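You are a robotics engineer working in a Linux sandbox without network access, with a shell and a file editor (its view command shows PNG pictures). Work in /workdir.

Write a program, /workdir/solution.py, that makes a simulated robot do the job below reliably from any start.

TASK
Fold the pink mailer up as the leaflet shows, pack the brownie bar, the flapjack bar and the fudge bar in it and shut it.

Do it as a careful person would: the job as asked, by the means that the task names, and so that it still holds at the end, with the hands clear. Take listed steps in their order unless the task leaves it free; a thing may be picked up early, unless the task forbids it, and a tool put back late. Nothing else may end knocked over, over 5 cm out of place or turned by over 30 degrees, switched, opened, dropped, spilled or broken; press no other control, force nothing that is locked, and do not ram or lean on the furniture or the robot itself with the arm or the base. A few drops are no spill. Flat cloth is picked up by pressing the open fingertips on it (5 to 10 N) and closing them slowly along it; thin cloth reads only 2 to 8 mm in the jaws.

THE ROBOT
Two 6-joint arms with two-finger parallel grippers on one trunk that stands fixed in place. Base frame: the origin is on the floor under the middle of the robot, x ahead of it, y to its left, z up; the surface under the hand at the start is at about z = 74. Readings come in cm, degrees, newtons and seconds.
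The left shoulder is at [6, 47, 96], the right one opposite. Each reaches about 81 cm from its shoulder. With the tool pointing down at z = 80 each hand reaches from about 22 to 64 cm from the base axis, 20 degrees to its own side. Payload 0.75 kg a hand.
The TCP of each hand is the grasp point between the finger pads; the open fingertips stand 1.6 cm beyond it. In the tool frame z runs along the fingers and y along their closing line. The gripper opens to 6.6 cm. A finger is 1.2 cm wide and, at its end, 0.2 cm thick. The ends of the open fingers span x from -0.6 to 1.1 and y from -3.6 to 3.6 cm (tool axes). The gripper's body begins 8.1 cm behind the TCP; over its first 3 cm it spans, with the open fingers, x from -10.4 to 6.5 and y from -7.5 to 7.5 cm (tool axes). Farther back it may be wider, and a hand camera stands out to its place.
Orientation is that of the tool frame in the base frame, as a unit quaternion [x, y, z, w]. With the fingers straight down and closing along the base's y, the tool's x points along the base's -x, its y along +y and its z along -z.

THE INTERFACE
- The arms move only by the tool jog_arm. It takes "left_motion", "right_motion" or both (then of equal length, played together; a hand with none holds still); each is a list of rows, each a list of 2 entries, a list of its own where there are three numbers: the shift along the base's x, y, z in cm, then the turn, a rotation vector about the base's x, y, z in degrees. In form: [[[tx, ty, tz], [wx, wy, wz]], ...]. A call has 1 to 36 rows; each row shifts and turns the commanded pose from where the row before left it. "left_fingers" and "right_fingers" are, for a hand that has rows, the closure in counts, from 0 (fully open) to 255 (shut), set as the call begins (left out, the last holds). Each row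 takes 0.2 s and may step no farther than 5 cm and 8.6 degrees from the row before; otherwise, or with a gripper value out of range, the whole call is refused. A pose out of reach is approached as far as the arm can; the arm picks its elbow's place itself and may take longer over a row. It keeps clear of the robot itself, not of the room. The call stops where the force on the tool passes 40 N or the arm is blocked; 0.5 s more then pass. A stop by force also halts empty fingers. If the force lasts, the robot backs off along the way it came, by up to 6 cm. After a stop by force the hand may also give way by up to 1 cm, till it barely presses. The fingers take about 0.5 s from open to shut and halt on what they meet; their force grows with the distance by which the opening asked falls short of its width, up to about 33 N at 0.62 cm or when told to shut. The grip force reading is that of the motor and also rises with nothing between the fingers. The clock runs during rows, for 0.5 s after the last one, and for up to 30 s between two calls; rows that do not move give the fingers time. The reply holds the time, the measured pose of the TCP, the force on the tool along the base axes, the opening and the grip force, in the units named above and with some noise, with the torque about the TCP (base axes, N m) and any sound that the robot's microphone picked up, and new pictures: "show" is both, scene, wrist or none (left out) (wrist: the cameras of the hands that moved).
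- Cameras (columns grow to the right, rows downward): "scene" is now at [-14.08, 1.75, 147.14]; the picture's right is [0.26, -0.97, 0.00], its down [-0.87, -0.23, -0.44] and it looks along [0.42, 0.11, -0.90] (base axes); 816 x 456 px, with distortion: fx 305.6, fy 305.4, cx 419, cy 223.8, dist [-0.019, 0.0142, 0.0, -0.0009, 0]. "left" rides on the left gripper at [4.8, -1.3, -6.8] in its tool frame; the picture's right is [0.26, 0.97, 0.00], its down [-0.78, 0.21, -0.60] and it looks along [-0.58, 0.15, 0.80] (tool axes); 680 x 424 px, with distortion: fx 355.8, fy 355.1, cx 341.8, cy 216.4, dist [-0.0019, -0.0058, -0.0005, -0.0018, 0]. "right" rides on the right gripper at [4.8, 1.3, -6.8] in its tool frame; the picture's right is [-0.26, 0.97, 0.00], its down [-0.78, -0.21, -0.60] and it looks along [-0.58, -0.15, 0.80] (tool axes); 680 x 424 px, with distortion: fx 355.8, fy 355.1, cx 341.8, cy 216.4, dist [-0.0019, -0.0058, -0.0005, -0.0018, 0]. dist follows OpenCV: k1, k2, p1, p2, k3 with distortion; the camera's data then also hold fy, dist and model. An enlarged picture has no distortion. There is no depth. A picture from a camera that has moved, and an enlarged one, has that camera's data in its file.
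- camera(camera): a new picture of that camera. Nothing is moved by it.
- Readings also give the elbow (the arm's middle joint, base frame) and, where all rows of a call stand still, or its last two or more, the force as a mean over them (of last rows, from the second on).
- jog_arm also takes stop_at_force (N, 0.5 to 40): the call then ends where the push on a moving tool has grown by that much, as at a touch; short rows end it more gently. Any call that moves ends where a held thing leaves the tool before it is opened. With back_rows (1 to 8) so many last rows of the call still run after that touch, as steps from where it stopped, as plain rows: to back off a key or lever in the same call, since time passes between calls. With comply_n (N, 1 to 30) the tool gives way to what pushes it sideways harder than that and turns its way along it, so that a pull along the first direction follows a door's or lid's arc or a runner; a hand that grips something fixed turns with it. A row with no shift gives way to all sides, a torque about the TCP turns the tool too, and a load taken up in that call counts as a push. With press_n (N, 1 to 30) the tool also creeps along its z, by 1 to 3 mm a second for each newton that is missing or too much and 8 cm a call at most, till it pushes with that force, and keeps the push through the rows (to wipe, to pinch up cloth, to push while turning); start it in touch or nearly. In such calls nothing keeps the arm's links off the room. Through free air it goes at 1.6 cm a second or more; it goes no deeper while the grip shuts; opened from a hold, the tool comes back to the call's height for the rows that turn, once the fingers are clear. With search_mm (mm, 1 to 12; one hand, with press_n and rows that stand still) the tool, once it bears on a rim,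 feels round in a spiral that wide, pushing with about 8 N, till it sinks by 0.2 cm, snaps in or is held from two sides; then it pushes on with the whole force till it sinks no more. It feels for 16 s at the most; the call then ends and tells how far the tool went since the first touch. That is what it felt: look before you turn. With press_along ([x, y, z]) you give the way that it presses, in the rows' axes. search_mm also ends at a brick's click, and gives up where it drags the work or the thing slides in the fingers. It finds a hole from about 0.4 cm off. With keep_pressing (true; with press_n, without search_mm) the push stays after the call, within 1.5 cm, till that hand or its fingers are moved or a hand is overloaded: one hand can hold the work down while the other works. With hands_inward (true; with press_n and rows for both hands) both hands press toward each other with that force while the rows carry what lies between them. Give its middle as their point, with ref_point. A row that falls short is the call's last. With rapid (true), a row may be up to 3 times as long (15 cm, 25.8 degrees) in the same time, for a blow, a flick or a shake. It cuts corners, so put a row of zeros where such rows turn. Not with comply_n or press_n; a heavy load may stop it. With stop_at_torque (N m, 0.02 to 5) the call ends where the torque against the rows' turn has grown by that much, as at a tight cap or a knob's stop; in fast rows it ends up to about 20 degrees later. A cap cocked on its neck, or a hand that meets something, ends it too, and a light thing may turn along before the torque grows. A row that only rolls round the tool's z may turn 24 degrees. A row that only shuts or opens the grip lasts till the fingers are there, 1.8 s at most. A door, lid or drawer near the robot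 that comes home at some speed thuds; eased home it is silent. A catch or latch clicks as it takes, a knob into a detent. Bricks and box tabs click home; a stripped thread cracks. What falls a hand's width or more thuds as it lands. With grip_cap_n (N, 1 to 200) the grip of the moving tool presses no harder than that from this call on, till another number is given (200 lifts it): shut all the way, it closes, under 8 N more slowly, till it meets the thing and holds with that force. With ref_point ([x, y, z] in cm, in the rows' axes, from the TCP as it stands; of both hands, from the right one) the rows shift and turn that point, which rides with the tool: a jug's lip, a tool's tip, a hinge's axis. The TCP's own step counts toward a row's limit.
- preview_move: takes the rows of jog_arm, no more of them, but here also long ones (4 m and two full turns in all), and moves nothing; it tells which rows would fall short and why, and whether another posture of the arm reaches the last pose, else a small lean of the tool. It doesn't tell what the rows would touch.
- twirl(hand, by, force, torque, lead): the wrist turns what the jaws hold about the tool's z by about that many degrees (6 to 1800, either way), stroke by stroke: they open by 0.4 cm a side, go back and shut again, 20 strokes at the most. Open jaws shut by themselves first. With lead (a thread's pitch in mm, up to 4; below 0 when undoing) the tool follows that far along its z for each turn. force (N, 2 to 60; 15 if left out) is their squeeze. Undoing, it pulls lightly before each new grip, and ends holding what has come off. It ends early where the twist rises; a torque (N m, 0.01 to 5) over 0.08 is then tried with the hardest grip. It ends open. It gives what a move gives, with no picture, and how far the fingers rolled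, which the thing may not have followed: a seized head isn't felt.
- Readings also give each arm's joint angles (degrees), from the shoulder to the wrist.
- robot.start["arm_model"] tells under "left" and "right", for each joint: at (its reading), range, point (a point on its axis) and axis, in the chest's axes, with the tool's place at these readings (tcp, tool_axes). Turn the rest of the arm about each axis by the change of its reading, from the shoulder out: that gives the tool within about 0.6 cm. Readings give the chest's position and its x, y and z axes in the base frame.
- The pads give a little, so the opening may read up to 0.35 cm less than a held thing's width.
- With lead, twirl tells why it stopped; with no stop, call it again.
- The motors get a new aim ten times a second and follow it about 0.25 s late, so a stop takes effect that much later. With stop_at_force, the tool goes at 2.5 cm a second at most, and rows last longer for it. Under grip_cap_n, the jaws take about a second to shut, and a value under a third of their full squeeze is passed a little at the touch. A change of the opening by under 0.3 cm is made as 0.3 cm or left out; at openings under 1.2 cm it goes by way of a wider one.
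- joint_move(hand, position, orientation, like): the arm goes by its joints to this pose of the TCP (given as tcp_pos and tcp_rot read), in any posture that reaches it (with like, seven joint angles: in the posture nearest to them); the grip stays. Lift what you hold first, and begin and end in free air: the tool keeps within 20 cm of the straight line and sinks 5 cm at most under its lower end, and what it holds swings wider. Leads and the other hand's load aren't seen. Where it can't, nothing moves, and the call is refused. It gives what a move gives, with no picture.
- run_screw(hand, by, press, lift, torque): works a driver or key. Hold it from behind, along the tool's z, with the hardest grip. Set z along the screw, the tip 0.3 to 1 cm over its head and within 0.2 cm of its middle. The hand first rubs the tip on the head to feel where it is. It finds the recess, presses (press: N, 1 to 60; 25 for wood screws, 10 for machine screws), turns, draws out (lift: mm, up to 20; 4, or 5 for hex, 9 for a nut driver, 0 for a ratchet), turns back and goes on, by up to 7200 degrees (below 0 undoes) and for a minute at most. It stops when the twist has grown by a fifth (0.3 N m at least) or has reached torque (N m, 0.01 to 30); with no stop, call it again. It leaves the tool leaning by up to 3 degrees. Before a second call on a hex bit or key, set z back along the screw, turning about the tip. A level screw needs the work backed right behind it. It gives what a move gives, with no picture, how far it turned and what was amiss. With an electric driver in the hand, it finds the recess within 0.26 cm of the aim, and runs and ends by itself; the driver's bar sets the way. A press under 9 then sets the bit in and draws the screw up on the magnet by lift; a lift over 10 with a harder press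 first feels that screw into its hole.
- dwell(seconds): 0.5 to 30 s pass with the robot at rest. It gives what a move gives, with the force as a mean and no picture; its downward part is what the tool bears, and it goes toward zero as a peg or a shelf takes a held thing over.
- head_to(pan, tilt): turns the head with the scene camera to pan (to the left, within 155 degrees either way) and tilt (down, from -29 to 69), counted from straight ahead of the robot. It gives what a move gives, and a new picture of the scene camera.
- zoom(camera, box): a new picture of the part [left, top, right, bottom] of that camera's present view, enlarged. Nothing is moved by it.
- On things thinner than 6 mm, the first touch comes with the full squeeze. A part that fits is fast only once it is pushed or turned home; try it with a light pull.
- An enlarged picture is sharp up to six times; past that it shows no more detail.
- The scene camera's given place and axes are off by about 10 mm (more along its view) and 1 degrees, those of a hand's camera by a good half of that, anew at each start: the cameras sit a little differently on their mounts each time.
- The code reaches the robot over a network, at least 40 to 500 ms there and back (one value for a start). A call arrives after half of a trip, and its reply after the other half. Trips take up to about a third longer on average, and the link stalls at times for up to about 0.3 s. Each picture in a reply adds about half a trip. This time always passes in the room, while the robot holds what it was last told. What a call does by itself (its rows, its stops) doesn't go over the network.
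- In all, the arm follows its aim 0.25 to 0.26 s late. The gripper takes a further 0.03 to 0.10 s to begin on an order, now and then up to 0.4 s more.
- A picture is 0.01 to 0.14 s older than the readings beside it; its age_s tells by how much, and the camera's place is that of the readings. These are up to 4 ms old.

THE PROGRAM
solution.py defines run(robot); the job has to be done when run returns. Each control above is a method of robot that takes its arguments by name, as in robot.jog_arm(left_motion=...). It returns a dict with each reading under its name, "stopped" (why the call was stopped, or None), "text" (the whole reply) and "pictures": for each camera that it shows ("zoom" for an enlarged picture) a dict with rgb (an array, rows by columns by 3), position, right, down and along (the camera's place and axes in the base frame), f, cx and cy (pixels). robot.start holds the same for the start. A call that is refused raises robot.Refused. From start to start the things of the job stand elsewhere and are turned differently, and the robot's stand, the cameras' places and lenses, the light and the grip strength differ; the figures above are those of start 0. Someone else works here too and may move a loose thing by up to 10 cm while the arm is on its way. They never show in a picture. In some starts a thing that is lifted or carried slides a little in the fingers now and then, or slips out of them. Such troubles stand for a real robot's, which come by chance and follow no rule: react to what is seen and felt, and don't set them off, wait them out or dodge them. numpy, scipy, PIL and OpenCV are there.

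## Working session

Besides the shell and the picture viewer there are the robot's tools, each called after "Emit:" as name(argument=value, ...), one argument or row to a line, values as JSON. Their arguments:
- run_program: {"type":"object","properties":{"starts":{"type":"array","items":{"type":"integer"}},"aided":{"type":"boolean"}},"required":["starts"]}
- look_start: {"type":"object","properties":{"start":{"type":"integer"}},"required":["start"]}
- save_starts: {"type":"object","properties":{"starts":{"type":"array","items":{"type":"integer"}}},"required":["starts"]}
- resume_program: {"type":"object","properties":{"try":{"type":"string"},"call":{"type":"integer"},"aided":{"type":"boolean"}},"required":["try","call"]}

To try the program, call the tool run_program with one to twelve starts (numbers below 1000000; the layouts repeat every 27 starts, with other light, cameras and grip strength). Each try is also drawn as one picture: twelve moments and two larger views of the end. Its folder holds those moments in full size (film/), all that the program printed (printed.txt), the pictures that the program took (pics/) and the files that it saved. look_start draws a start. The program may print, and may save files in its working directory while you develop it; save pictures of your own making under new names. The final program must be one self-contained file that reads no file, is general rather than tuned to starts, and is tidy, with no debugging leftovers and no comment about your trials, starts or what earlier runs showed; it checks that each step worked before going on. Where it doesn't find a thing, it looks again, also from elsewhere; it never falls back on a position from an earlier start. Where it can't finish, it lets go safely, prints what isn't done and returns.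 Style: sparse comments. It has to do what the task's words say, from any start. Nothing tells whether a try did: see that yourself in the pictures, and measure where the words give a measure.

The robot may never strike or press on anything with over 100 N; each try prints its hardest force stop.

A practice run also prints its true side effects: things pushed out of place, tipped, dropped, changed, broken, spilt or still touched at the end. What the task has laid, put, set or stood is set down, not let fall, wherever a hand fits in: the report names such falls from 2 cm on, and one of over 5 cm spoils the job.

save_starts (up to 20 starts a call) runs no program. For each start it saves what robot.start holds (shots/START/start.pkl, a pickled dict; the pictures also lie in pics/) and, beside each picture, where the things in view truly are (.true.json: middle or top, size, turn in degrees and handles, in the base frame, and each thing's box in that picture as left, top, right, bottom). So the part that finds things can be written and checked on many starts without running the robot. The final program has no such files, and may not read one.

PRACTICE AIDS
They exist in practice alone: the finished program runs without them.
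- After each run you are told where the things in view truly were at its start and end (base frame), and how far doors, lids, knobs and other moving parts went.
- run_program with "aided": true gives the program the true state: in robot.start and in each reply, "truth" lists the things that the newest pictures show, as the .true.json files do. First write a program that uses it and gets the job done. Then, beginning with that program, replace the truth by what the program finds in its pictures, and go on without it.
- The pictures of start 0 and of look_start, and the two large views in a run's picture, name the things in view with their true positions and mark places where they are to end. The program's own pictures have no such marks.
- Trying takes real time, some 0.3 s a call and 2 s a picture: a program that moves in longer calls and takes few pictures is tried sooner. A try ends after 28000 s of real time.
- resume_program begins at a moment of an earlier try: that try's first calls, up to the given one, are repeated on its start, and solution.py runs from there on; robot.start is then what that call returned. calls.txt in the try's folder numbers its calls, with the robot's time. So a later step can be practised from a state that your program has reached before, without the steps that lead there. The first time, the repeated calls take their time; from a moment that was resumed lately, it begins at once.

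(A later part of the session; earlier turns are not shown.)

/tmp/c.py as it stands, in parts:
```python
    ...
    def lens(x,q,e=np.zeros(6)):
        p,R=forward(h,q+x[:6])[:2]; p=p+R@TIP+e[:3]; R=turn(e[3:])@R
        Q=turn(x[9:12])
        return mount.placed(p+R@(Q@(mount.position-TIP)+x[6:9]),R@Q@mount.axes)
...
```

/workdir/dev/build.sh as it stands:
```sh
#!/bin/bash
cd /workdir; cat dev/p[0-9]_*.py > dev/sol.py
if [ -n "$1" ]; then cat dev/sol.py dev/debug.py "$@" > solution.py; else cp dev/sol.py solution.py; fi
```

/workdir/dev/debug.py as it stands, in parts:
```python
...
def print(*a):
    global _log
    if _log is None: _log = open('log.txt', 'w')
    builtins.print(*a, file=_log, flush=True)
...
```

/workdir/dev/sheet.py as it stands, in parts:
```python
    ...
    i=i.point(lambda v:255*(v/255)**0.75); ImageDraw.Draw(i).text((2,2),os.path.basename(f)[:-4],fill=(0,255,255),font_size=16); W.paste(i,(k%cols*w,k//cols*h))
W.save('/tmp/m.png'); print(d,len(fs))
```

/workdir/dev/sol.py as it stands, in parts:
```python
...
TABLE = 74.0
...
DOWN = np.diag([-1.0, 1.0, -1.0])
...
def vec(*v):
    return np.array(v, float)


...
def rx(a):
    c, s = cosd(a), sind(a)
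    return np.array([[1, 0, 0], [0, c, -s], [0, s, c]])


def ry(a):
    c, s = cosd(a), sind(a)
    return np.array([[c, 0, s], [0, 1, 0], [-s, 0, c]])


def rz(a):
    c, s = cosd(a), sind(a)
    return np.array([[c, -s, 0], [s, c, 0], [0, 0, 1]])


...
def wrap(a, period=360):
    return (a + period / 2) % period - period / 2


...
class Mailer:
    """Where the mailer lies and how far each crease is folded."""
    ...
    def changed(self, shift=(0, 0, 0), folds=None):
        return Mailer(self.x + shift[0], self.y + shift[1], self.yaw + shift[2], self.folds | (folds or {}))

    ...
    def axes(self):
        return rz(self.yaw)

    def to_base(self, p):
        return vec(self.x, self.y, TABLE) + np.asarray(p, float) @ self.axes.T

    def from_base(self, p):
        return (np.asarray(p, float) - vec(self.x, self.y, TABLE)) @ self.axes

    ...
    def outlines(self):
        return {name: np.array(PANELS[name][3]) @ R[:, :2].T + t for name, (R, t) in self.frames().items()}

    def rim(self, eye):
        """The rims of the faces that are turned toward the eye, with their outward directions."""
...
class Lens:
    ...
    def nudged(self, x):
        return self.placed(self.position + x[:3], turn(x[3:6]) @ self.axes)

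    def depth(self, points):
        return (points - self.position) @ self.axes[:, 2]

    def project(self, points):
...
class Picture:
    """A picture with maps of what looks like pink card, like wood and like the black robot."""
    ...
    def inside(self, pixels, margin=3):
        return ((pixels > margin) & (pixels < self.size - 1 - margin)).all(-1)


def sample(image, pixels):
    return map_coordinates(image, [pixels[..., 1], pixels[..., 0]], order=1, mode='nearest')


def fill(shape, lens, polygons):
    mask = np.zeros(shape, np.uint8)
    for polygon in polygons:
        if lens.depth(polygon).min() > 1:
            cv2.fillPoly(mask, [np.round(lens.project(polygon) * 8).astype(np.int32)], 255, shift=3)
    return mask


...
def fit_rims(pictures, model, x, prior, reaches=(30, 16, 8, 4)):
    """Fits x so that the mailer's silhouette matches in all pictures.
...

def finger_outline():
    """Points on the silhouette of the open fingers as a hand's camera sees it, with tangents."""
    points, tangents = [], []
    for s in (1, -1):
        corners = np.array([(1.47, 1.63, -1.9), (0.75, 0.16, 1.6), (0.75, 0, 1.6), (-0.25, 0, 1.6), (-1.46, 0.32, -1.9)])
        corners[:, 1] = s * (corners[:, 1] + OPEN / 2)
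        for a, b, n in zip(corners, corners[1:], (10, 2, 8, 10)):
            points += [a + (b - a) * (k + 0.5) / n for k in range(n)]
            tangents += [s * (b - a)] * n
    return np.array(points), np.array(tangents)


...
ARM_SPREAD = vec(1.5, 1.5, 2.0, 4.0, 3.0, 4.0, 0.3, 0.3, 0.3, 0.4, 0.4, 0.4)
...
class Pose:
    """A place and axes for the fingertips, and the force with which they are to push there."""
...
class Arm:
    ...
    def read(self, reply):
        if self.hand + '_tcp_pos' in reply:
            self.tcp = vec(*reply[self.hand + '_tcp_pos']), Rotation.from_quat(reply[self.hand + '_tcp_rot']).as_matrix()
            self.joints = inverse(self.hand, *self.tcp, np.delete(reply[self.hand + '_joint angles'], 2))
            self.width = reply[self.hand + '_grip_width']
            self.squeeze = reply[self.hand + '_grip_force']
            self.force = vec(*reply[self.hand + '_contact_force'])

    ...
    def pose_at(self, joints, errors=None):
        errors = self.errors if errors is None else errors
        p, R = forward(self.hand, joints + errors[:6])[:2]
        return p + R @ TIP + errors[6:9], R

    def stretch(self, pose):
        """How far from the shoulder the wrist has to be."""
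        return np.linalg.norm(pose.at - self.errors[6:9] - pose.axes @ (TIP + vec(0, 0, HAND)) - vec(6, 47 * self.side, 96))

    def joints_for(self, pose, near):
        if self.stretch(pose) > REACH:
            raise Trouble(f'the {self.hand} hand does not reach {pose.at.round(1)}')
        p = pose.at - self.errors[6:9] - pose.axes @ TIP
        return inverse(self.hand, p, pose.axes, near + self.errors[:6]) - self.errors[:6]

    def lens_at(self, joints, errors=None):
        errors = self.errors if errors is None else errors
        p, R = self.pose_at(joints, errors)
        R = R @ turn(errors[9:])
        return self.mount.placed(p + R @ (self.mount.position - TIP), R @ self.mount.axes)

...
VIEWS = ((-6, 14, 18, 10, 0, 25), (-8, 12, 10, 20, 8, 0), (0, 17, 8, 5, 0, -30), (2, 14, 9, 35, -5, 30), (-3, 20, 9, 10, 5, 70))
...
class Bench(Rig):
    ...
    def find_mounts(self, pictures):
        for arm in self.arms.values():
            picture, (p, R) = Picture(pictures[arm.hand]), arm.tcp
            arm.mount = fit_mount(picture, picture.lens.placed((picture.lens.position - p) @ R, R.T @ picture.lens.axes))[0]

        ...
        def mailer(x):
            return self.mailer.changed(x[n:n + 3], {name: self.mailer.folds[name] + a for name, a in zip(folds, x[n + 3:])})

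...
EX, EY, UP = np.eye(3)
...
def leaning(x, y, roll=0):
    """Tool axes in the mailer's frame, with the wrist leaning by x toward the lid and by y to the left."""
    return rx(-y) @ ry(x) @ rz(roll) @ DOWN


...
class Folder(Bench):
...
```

View /workdir/runs/033_start26/pics/000_scene.png

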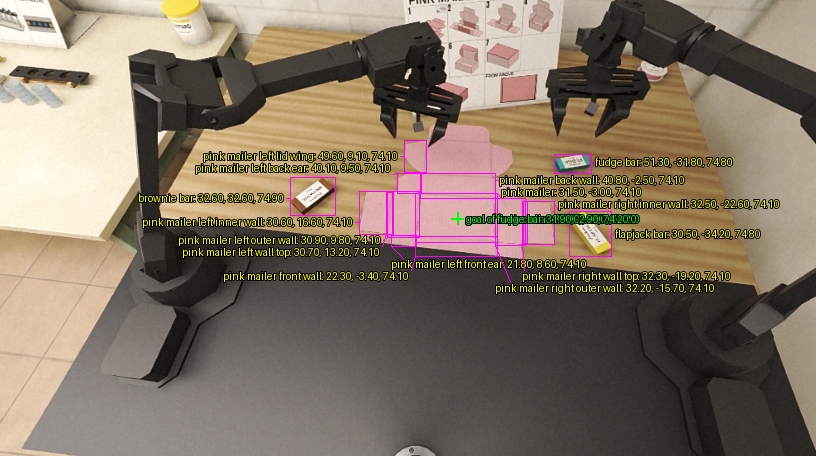

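```bash
cd /workdir; cat /tmp/e.py | head -120; cat shots/26/pics/000_scene.true.json | head -c 3500; ls shots/26/pics
```

```text
def run(robot):
    g=restore(robot,'../026_start26/ck_a.pkl'); L,R=g.arms['left'],g.arms['right']; g.__class__=Folder
    DBG['quiet']=True
    rng=np.random.default_rng(1); data=[]
    for arm in (L,R):
        s=arm.side
        for a in (L,R): g.jump(a,Pose((30,36*a.side,100),DOWN))
        for flip in (0,1):
            poses=[]
            while len(poses)<14:
                A=leaning(rng.uniform(-45,25),s*rng.uniform(-15,62),rng.uniform(-120,120))
                p=g.at((rng.uniform(-8,16),s*rng.uniform(6,22),rng.uniform(8,11)),A)
                if arm.stretch(p)>58 or (p.at-A[:,2]*12)[0]<26: continue
                q=arm.joints_for(p,vec(45,30,90,0,60,0))
                if (q[4]<0)!=flip: q=np.r_[q[:3],wrap(q[3]+180),-q[4],wrap(q[5]+180)]
                if abs(q[3])>140 or abs(q[5])>160 or not 18<abs(q[4])<95: continue
                lens=arm.lens_at(q); pts=g.mailer.rim(lens.position)[0]; px=lens.project(pts)
                if lens.axes[2,2]>-0.45 or ((px>0)&(px<[680,330])).all(1)[lens.depth(pts)>3].sum()<230: continue
                poses.append((p,q))
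            poses.sort(key=lambda t:t[1][3])
            for p,q in poses:
                try:
                    g.move({arm:[arm.goal.shifted(UP*8)]})
                    arm.wanted=q; g.jump(arm,p.shifted(UP*8))
                    r=g.move({arm:[p]},rest=1,show='wrist')
                    pic=r['pictures'][arm.hand]
                    data.append((arm.hand,arm.joints,arm.drag,{k:pic[k] for k in pic}))
                except (robot.Refused,Trouble) as e: print('refused',str(e)[:150]); arm.settle()
        g.move({arm:[arm.goal.shifted(UP*10)]})
    pickle.dump(data,open('cal.pkl','wb'))
{"time_s": 0.0, "things": [{"name": "pink mailer", "centre": [31.5, -3.0, 74.1], "size": [19.1, 12.2, 0.2], "yaw": -87.0, "tilt": 0, "foot_top_z": [74.0, 74.2], "box": [415, 193, 497, 242]}, {"name": "brownie bar", "centre": [32.6, 32.6, 74.9], "size": [10.0, 4.5, 1.8], "yaw": 144.0, "tilt": 0, "foot_top_z": [74.0, 75.8], "box": [290, 177, 335, 215]}, {"name": "pink mailer inside", "top": [31.9, -2.9, 74.2], "size": [15.2, 9.6], "yaw": -87.0}, {"name": "flapjack bar", "centre": [30.5, -34.2, 74.8], "size": [10.5, 4.0, 1.7], "yaw": 31.0, "tilt": 0, "foot_top_z": [74.0, 75.7], "box": [569, 211, 611, 256]}, {"name": "fudge bar", "centre": [51.3, -31.8, 74.8], "size": [8.5, 3.5, 1.7], "yaw": 109.0, "tilt": 0, "foot_top_z": [74.0, 75.7], "box": [554, 154, 591, 173]}, {"name": "pink mailer left outer wall", "centre": [30.9, 9.8, 74.1], "moves": "turns", "axis": [1.0, 0.05, 0.0], "pivot": [31.1, 6.6, 74.1], "now": 0.0, "shut_open": [90.0, 0.0], "box": [387, 191, 419, 237]}, {"name": "pink mailer left back ear", "centre": [40.1, 9.5, 74.1], "handles": [[39.6, 11.7, 74.1]], "moves": "turns", "axis": [1.0, 0.05, 0.0], "pivot": [40.4, 6.8, 74.1], "now": 0.0, "shut_open": [90.0, 0.0], "box": [397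, 173, 421, 193]}, {"name": "pink mailer left wall top", "centre": [30.7, 13.2, 74.1], "moves": "turns", "axis": [1.0, 0.05, 0.0], "pivot": [30.7, 13.0, 74.1], "now": 0.0, "shut_open": [90.0, 0.0], "box": [386, 192, 393, 234]}, {"name": "pink mailer left inner wall", "centre": [30.6, 16.6, 74.1], "handles": [[30.4, 19.0, 74.1]], "moves": "turns", "axis": [1.0, 0.05, 0.0], "pivot": [30.7, 13.5, 74.1], "now": 0.0, "shut_open": [90.0, 0.0], "box": [359, 191, 392, 234]}, {"name": "pink mailer back wall", "centre": [40.8, -2.5, 74.1], "moves": "turns", "axis": [0.05, -1.0, 0.0], "pivot": [37.6, -2.7, 74.1], "now": -0.0, "shut_open": [90.0, 0.0], "box": [420, 173, 495, 198]}, {"name": "pink mailer left front ear", "centre": [21.8, 8.6, 74.1], "handles": [[22.1, 10.8, 74.1]], "moves": "turns", "axis": [1.0, 0.05, 0.0], "pivot": [21.7, 5.9, 74.1], "now": -0.0, "shut_open": [90.0, 0.0], "box": [391, 235, 416, 246]}, {"name": "pink mailer left lid wing", "centre": [49.6, 9.1, 74.1], "handles": [[50.8, 11.6, 74.1]], "moves": "turns", "axis": [1.0, 0.05, 0.0], "pivot": [49.5, 6.7, 74.1], "now": 0.0, "shut_open": [90.0, 0.0], "box": [404, 140, 426, 172]}, {"name": "pink mailer right inner wall", "centre": [32.5, -22.6, 74.1], "handles": [[32.6, -24.9, 74.1]], "moves": "turns", "axis": [-1.0, -0.05, 0.0], "pivot": [32.3, -19.4, 74.1], "now": 0.0, "shut_open": [90.0, 0.0], "box": [523, 201, 554, 244]}, {"name": "pink mailer right wall top", "centre": [32.3, -19.2, 74.1], "moves": "turns", "axis": [-1.0, -0.05, 0.0], "pivot": [32.3, -18.9, 74.1], "now": 0.0, "shut_open": [90.0, 0.0], "box": [522, 201, 527, 243]}, {"name": "pink mailer front wall", "centre": [22.3, -3.4, 74.1], "moves": "turns", "axis": [-0.05, 1.0, 0.0], "pivot": [25.4, -3.3, 74.1], "now": 0.0, "shut_open": [90.0, 0.0],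 "box": [415, 236, 497, 256]}, {"name": "pink mailer right outer wall", "centre": [32.2, -15.7, 74.1], "moves": "turns", "axis": [-1.0, -0.05, 0.0], "pivot": [32.0, -12.5, 74.1], "now": 0.0, "shut_open": [90.0, 0.0], "box": [495, 198, 525, 245]}]}000_left.json
000_left.png
000_left.true.json
000_right.json
000_right.png
000_right.true.json
000_scene.json
000_scene.png
000_scene.true.json
```

```bash
cd /workdir
cat > /tmp/t.py <<'E'
from sol import *
import pickle,json
np.set_printoptions(precision=1,suppress=True,linewidth=200)
ims=[]
for n in range(27):
    st=pickle.load(open(f'/workdir/shots/{n}/start.pkl','rb')); P=Picture(st['pictures']['scene'])
    X,Y=np.meshgrid(np.arange(90,5,-.5),np.arange(80,-80,-.5),indexing='ij')
    px=P.lens.project(np.c_[X.ravel(),Y.ravel(),np.full(X.size,74.)]).reshape(*X.shape,2).astype(np.float32)
    im=cv2.remap(P.rgb,px[...,0],px[...,1],cv2.INTER_LINEAR)
    for y in (-60,-40,40,60): im[:,int((80-y)*2)]=(0,255,0)
    for x in (20,60): im[int((90-x)*2)]=(0,255,0)
    cv2.putText(im,str(n),(3,15),0,.5,(255,255,0),2); ims.append(im)
ims+=[ims[0]*0]*3
cv2.imwrite('/tmp/m.png',np.vstack([np.hstack(ims[k:k+5]) for k in range(0,30,5)])[...,::-1])
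E
dev/build.sh; dev/py /tmp/t.py
```

```text
(no output)
```

View /tmp/m.png

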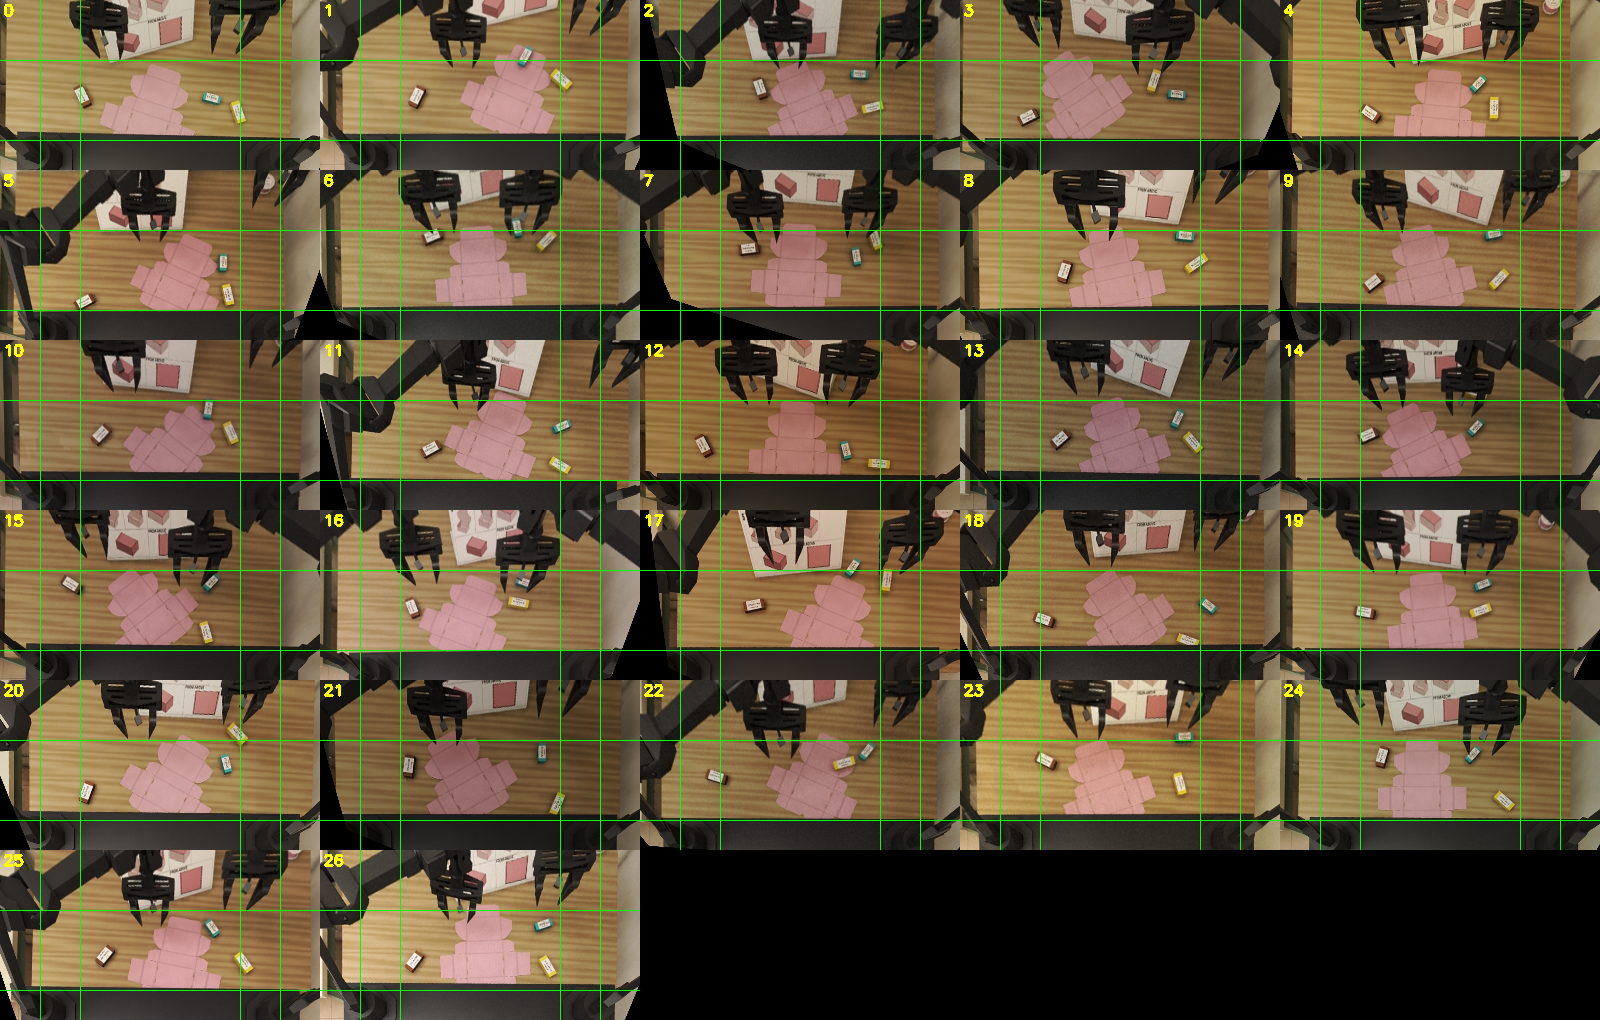

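```bash
cd /workdir; python3 - <<'E'
import re
p='dev/p2_vision.py'; s=open(p).read()
s=s.replace('''def finger_outline():''','''def search_mailer(picture, lens, mailer, yaws):
    """Searches the whole table for the place where the mailer, folded as it is, covers most pink and least wood."""
    cell, corner, shape = 0.5, vec(-10, -70), (200, 280)
    grid = np.dstack([*(np.indices(shape) * cell + corner[:, None, None]), np.full(shape, TABLE)])
    pixels = lens.project(grid.reshape(-1, 3)).reshape(*shape, 2)
    evidence = ((sample(picture.pink, pixels) - sample(picture.wood, pixels)) * picture.inside(pixels)).astype(np.float32)
    best = -np.inf, mailer
    for yaw in yaws:
        shadow = np.zeros((181, 181), np.uint8)
        for outline in Mailer(mailer.x, mailer.y, yaw, mailer.folds).outlines().values():
            rays = outline - lens.position
            cast = (lens.position + rays * (TABLE - lens.position[2]) / rays[:, 2:])[:, :2]
            cv2.fillPoly(shadow, [np.round(((cast - vec(mailer.x, mailer.y)) / cell + 90)[:, ::-1] * 8).astype(np.int32)], 1, shift=3)
        score = cv2.filter2D(evidence, -1, shadow / np.float32(shadow.sum()), borderType=cv2.BORDER_CONSTANT)
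        if score.max() > best[0]:
            best = score.max(), Mailer(*(corner + cell * vec(*np.unravel_index(score.argmax(), shape))), yaw, mailer.folds)
    return best


def finger_outline():''')
open(p,'w').write(s)
E
dev/build.sh; cat > /tmp/t.py <<'E'
from sol import *
import pickle,json,time
np.set_printoptions(precision=1,suppress=True,linewidth=200)
for n in range(27):
    st=pickle.load(open(f'/workdir/shots/{n}/start.pkl','rb')); P=Picture(st['pictures']['scene'])
    T=json.load(open(f'/workdir/shots/{n}/pics/000_scene.true.json'))['things'][0]
    t=time.time(); sc,m=search_mailer(P,P.lens,Mailer(32,0,0),range(-180,180,5))
    x,c=fit_rims([P],lambda x:[(P.lens,m.changed(x))],np.zeros(3),lambda x:x/3,(10,6,3)); m=m.changed(x)
    print(n,round(sc,2),vec(m.x,m.y,m.yaw)-vec(*T['centre'][:2],wrap(T['yaw']+90)),c,round(time.time()-t,1),end=' | ' if n%3<2 else '\n')
E
dev/py /tmp/t.py
```

```text
0 0.75 [ 1.2  0.7 -1.3] [126] 0.4 | 1 0.93 [ 2.1 -1.3 -0.5] [99] 0.4 | 2 0.8 [0.4 0.8 0.2] [150] 0.4
3 0.94 [-1.1 -0.6 -0.2] [185] 0.3 | 4 0.69 [-0.5  0.3 -0.4] [137] 0.4 | 5 0.8 [-3.1  0.9  0.7] [116] 0.4
6 0.89 [0.3 0.5 0.5] [172] 0.4 | 7 0.88 [-0.5 -0.3  0.4] [174] 0.4 | 8 0.88 [ 0.8 -1.2  1.2] [106] 0.4
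9 0.89 [ 0.3  1.5 -1.5] [162] 0.4 | 10 0.75 [ 2.6 -0.4 -0.4] [100] 0.4 | 11 0.91 [-2.   0.  -0.9] [176] 0.3
12 0.78 [ 1.1  1.6 -0.1] [148] 0.3 | 13 0.83 [ 2.1 -1.2 -1.1] [151] 0.4 | 14 0.82 [-0.2 -0.9  0.7] [151] 0.4
15 0.85 [ 0.4 -1.2 -0.8] [166] 0.3 | 16 0.77 [-3.5 -0.1  1.3] [93] 0.4 | 17 0.77 [-0.4  0.6  0.1] [144] 0.3
18 0.81 [ 0.2 -1.8  0.4] [164] 0.4 | 19 0.81 [-1.3  0.2 -0.2] [151] 0.3 | 20 0.87 [ 2.5 -0.1 -1.2] [125] 0.4
21 0.92 [2.  0.8 0.6] [107] 0.4 | 22 0.85 [-0.9  0.6 -0.3] [170] 0.3 | 23 0.8 [0.8 1.8 0.1] [155] 0.3
24 0.83 [-1.2 -1.5 -0.8] [167] 0.4 | 25 0.78 [-1.1 -0.5 -1.2] [151] 0.4 | 26 0.85 [ 0.9  0.6 -0.5] [163] 0.4
```

```bash
cd /workdir; cat > /tmp/t.py <<'E'
from sol import *
import pickle
np.set_printoptions(precision=2,suppress=True,linewidth=200)
st=pickle.load(open('/workdir/shots/26/start.pkl','rb'))
class R_: start=st
g=Folder(R_); g.find_mounts(st['pictures']); arm=g.arms['left']; g.mailer=m=Mailer(27,2,0)
rng=np.random.default_rng(0)
def joints(p):
    q=arm.joints_for(p,vec(45,30,90,0,60,0)); q[3],q[5]=wrap(q[3]),wrap(q[5]); return q
def info(q):
    lens=arm.lens_at(q); P,O=m.rim(lens.position)
    mask=fill((424,680),lens,m.outlines().values()); px=lens.project(P); n=lens.project(P+.3*O)-px
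    ok=(sample(mask,px+n)==0)&((px>5)&(px<[675,419])).all(1)&(lens.depth(P)>3)&(P[:,0]>21)&~((px[:,1]>290)&(abs(abs(px[:,0]-340)-130)<70))
    t=np.cross(O,UP); tt=lens.project(P+.05*t)-px; n=np.c_[-tt[:,1],tt[:,0]]/np.linalg.norm(tt,axis=1)[:,None]
    f=lambda x:(arm.lens_at(q,x[:12]).nudged(x[15:]).project(m.changed(x[12:15]).rim(lens.position)[0][ok])*n[ok]).sum(1) if ok.sum()>1 else np.zeros(1)
    J=np.array([(f(np.eye(21)[k]*.01)-f(np.zeros(21)))/.01 for k in range(21)]).T
    H=J.T@J/1.5**2; H[15:,15:]+=np.diag(1/vec(.04,.04,.04,.12,.12,.12)**2)
    return H[:15,:15]-H[:15,15:]@np.linalg.solve(H[15:,15:],H[15:,:15]),ok.sum()
task=[((45,16,0),(0,0,0)),((45,16,0),(0,55,0)),((36,13,4),(0,85,0)),((38,8,5),(25,50,-90)),((27,0,0),(0,0,90)),((30,5,0),(-30,0,90)),((41,20,0),(0,0,170)),((41,23,0),(0,45,170)),((41,9,2),(-5,0,170)),((45,12,1),(-20,35,0)),((40,0,1),(-10,0,170)),((45,5,1),(-45,0,0))]
def pose(t): return Pose(vec(*t[0])+TABLE*UP,leaning(*t[1]))
G=[]
for t in task:
    q=joints(pose(t)); f=lambda x:m.changed(x[12:]).from_base(arm.pose_at(q,x[:12])[0])
    G.append(np.array([(f(np.eye(15)[k]*.01)-f(np.zeros(15)))/.01 for k in range(15)]).T)
G=np.vstack(G); H0=np.diag(1/np.r_[ARM_SPREAD,2,2,3]**2)
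cost=lambda H:np.sqrt(np.diag(G@np.linalg.solve(H,G.T))).reshape(-1,3)
C=[]
while len(C)<700:
    t=((rng.integers(28,52),rng.integers(12,28),rng.choice([8,12,16])),(5*rng.integers(-5,6),5*rng.integers(0,12),15*rng.integers(-11,12)))
    p=pose(t)
    if arm.stretch(p)>57 or (p.at-p.axes[:,2]*12)[0]<28 or (p.at-p.axes[:,2]*12)[0]>48: continue
    q=joints(p)
    if abs(q[3])>130 or abs(q[5])>160 or not 20<q[4]<105: continue
    H,n=info(q)
    if n>70: C.append((t,q,H,n))
for N in (4,6,8):
    S=list(range(N))
    for it in range(3):
        for k in range(N):
            H=H0+sum(C[j][2] for i,j in enumerate(S) if i!=k); S[k]=int(np.argmin([(cost(H+c[2])**2).sum() for c in C]))
    c=cost(H0+sum(C[j][2] for j in S)); print(N,np.sqrt((c**2).mean(0)),c.max(0))
    for j in S: print('   ',np.ravel(C[j][0]),C[j][1].round(0),C[j][3])
H=H0+sum(info(joints(Pose(m.to_base((X,Y,Z))+vec(4,0,0),rx(-l)@ry(p)@rz(-r)@DOWN)))[0] for X,Y,Z,l,p,r in VIEWS); c=cost(H); print('old',np.sqrt((c**2).mean(0)),c.max(0))
E
time dev/py /tmp/t.py
```

```text
4 [0.04 0.04 0.03] [0.06 0.05 0.04]
    [ 33  12   8 -15   0 -60] [ 59.  24. 104. -18.  46.  10.] 82
    [  35   27    8   20   50 -120] [   7.   28.  117.   54.   69. -158.] 80
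    [ 50  18   8 -25  55 135] [ 20.  32. 116. 116.  38.  63.] 127
    [ 43  14   8  15   0 -90] [ 38.  46.  63.   9.  83. -54.] 84
6 [0.03 0.03 0.03] [0.05 0.04 0.03]
    [ 33  12   8 -15   0 -60] [ 59.  24. 104. -18.  46.  10.] 82
    [ 43  14   8  15   0 -90] [ 38.  46.  63.   9.  83. -54.] 84
    [ 50  18   8 -25  55 135] [ 20.  32. 116. 116.  38.  63.] 127
    [  35   27    8   20   50 -120] [   7.   28.  117.   54.   69. -158.] 80
    [ 43  14   8  15   0 -90] [ 38.  46.  63.   9.  83. -54.] 84
    [  32   23    8  -15    0 -120] [ 50.  10. 127. -20.  35. -54.] 104
8 [0.03 0.03 0.02] [0.04 0.03 0.03]
    [ 43  14   8  15   0 -90] [ 38.  46.  63.   9.  83. -54.] 84
    [41 13  8 10  0 75] [ 41.  40.  73.   7.  74. 114.] 80
    [ 34  23   8 -10  55  30] [ 15.  19. 142. 103.  49. -44.] 91
    [ 43  14   8  15   0 -90] [ 38.  46.  63.   9.  83. -54.] 84
    [  35   27    8   20   50 -120] [   7.   28.  117.   54.   69. -158.] 80
    [ 33  12   8 -15   0 -60] [ 59.  24. 104. -18.  46.  10.] 82
    [ 50  18   8 -25  55 135] [ 20.  32. 116. 116.  38.  63.] 127
    [  32   23    8  -15    0 -120] [ 50.  10. 127. -20.  35. -54.] 104
old [0.09 0.1  0.11] [0.13 0.12 0.13]/tmp/t.py:14: RuntimeWarning: invalid value encountered in divide
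  t=np.cross(O,UP); tt=lens.project(P+.05*t)-px; n=np.c_[-tt[:,1],tt[:,0]]/np.linalg.norm(tt,axis=1)[:,None]

real	0m34.086s
user	0m33.952s
sys	0m0.090s
```

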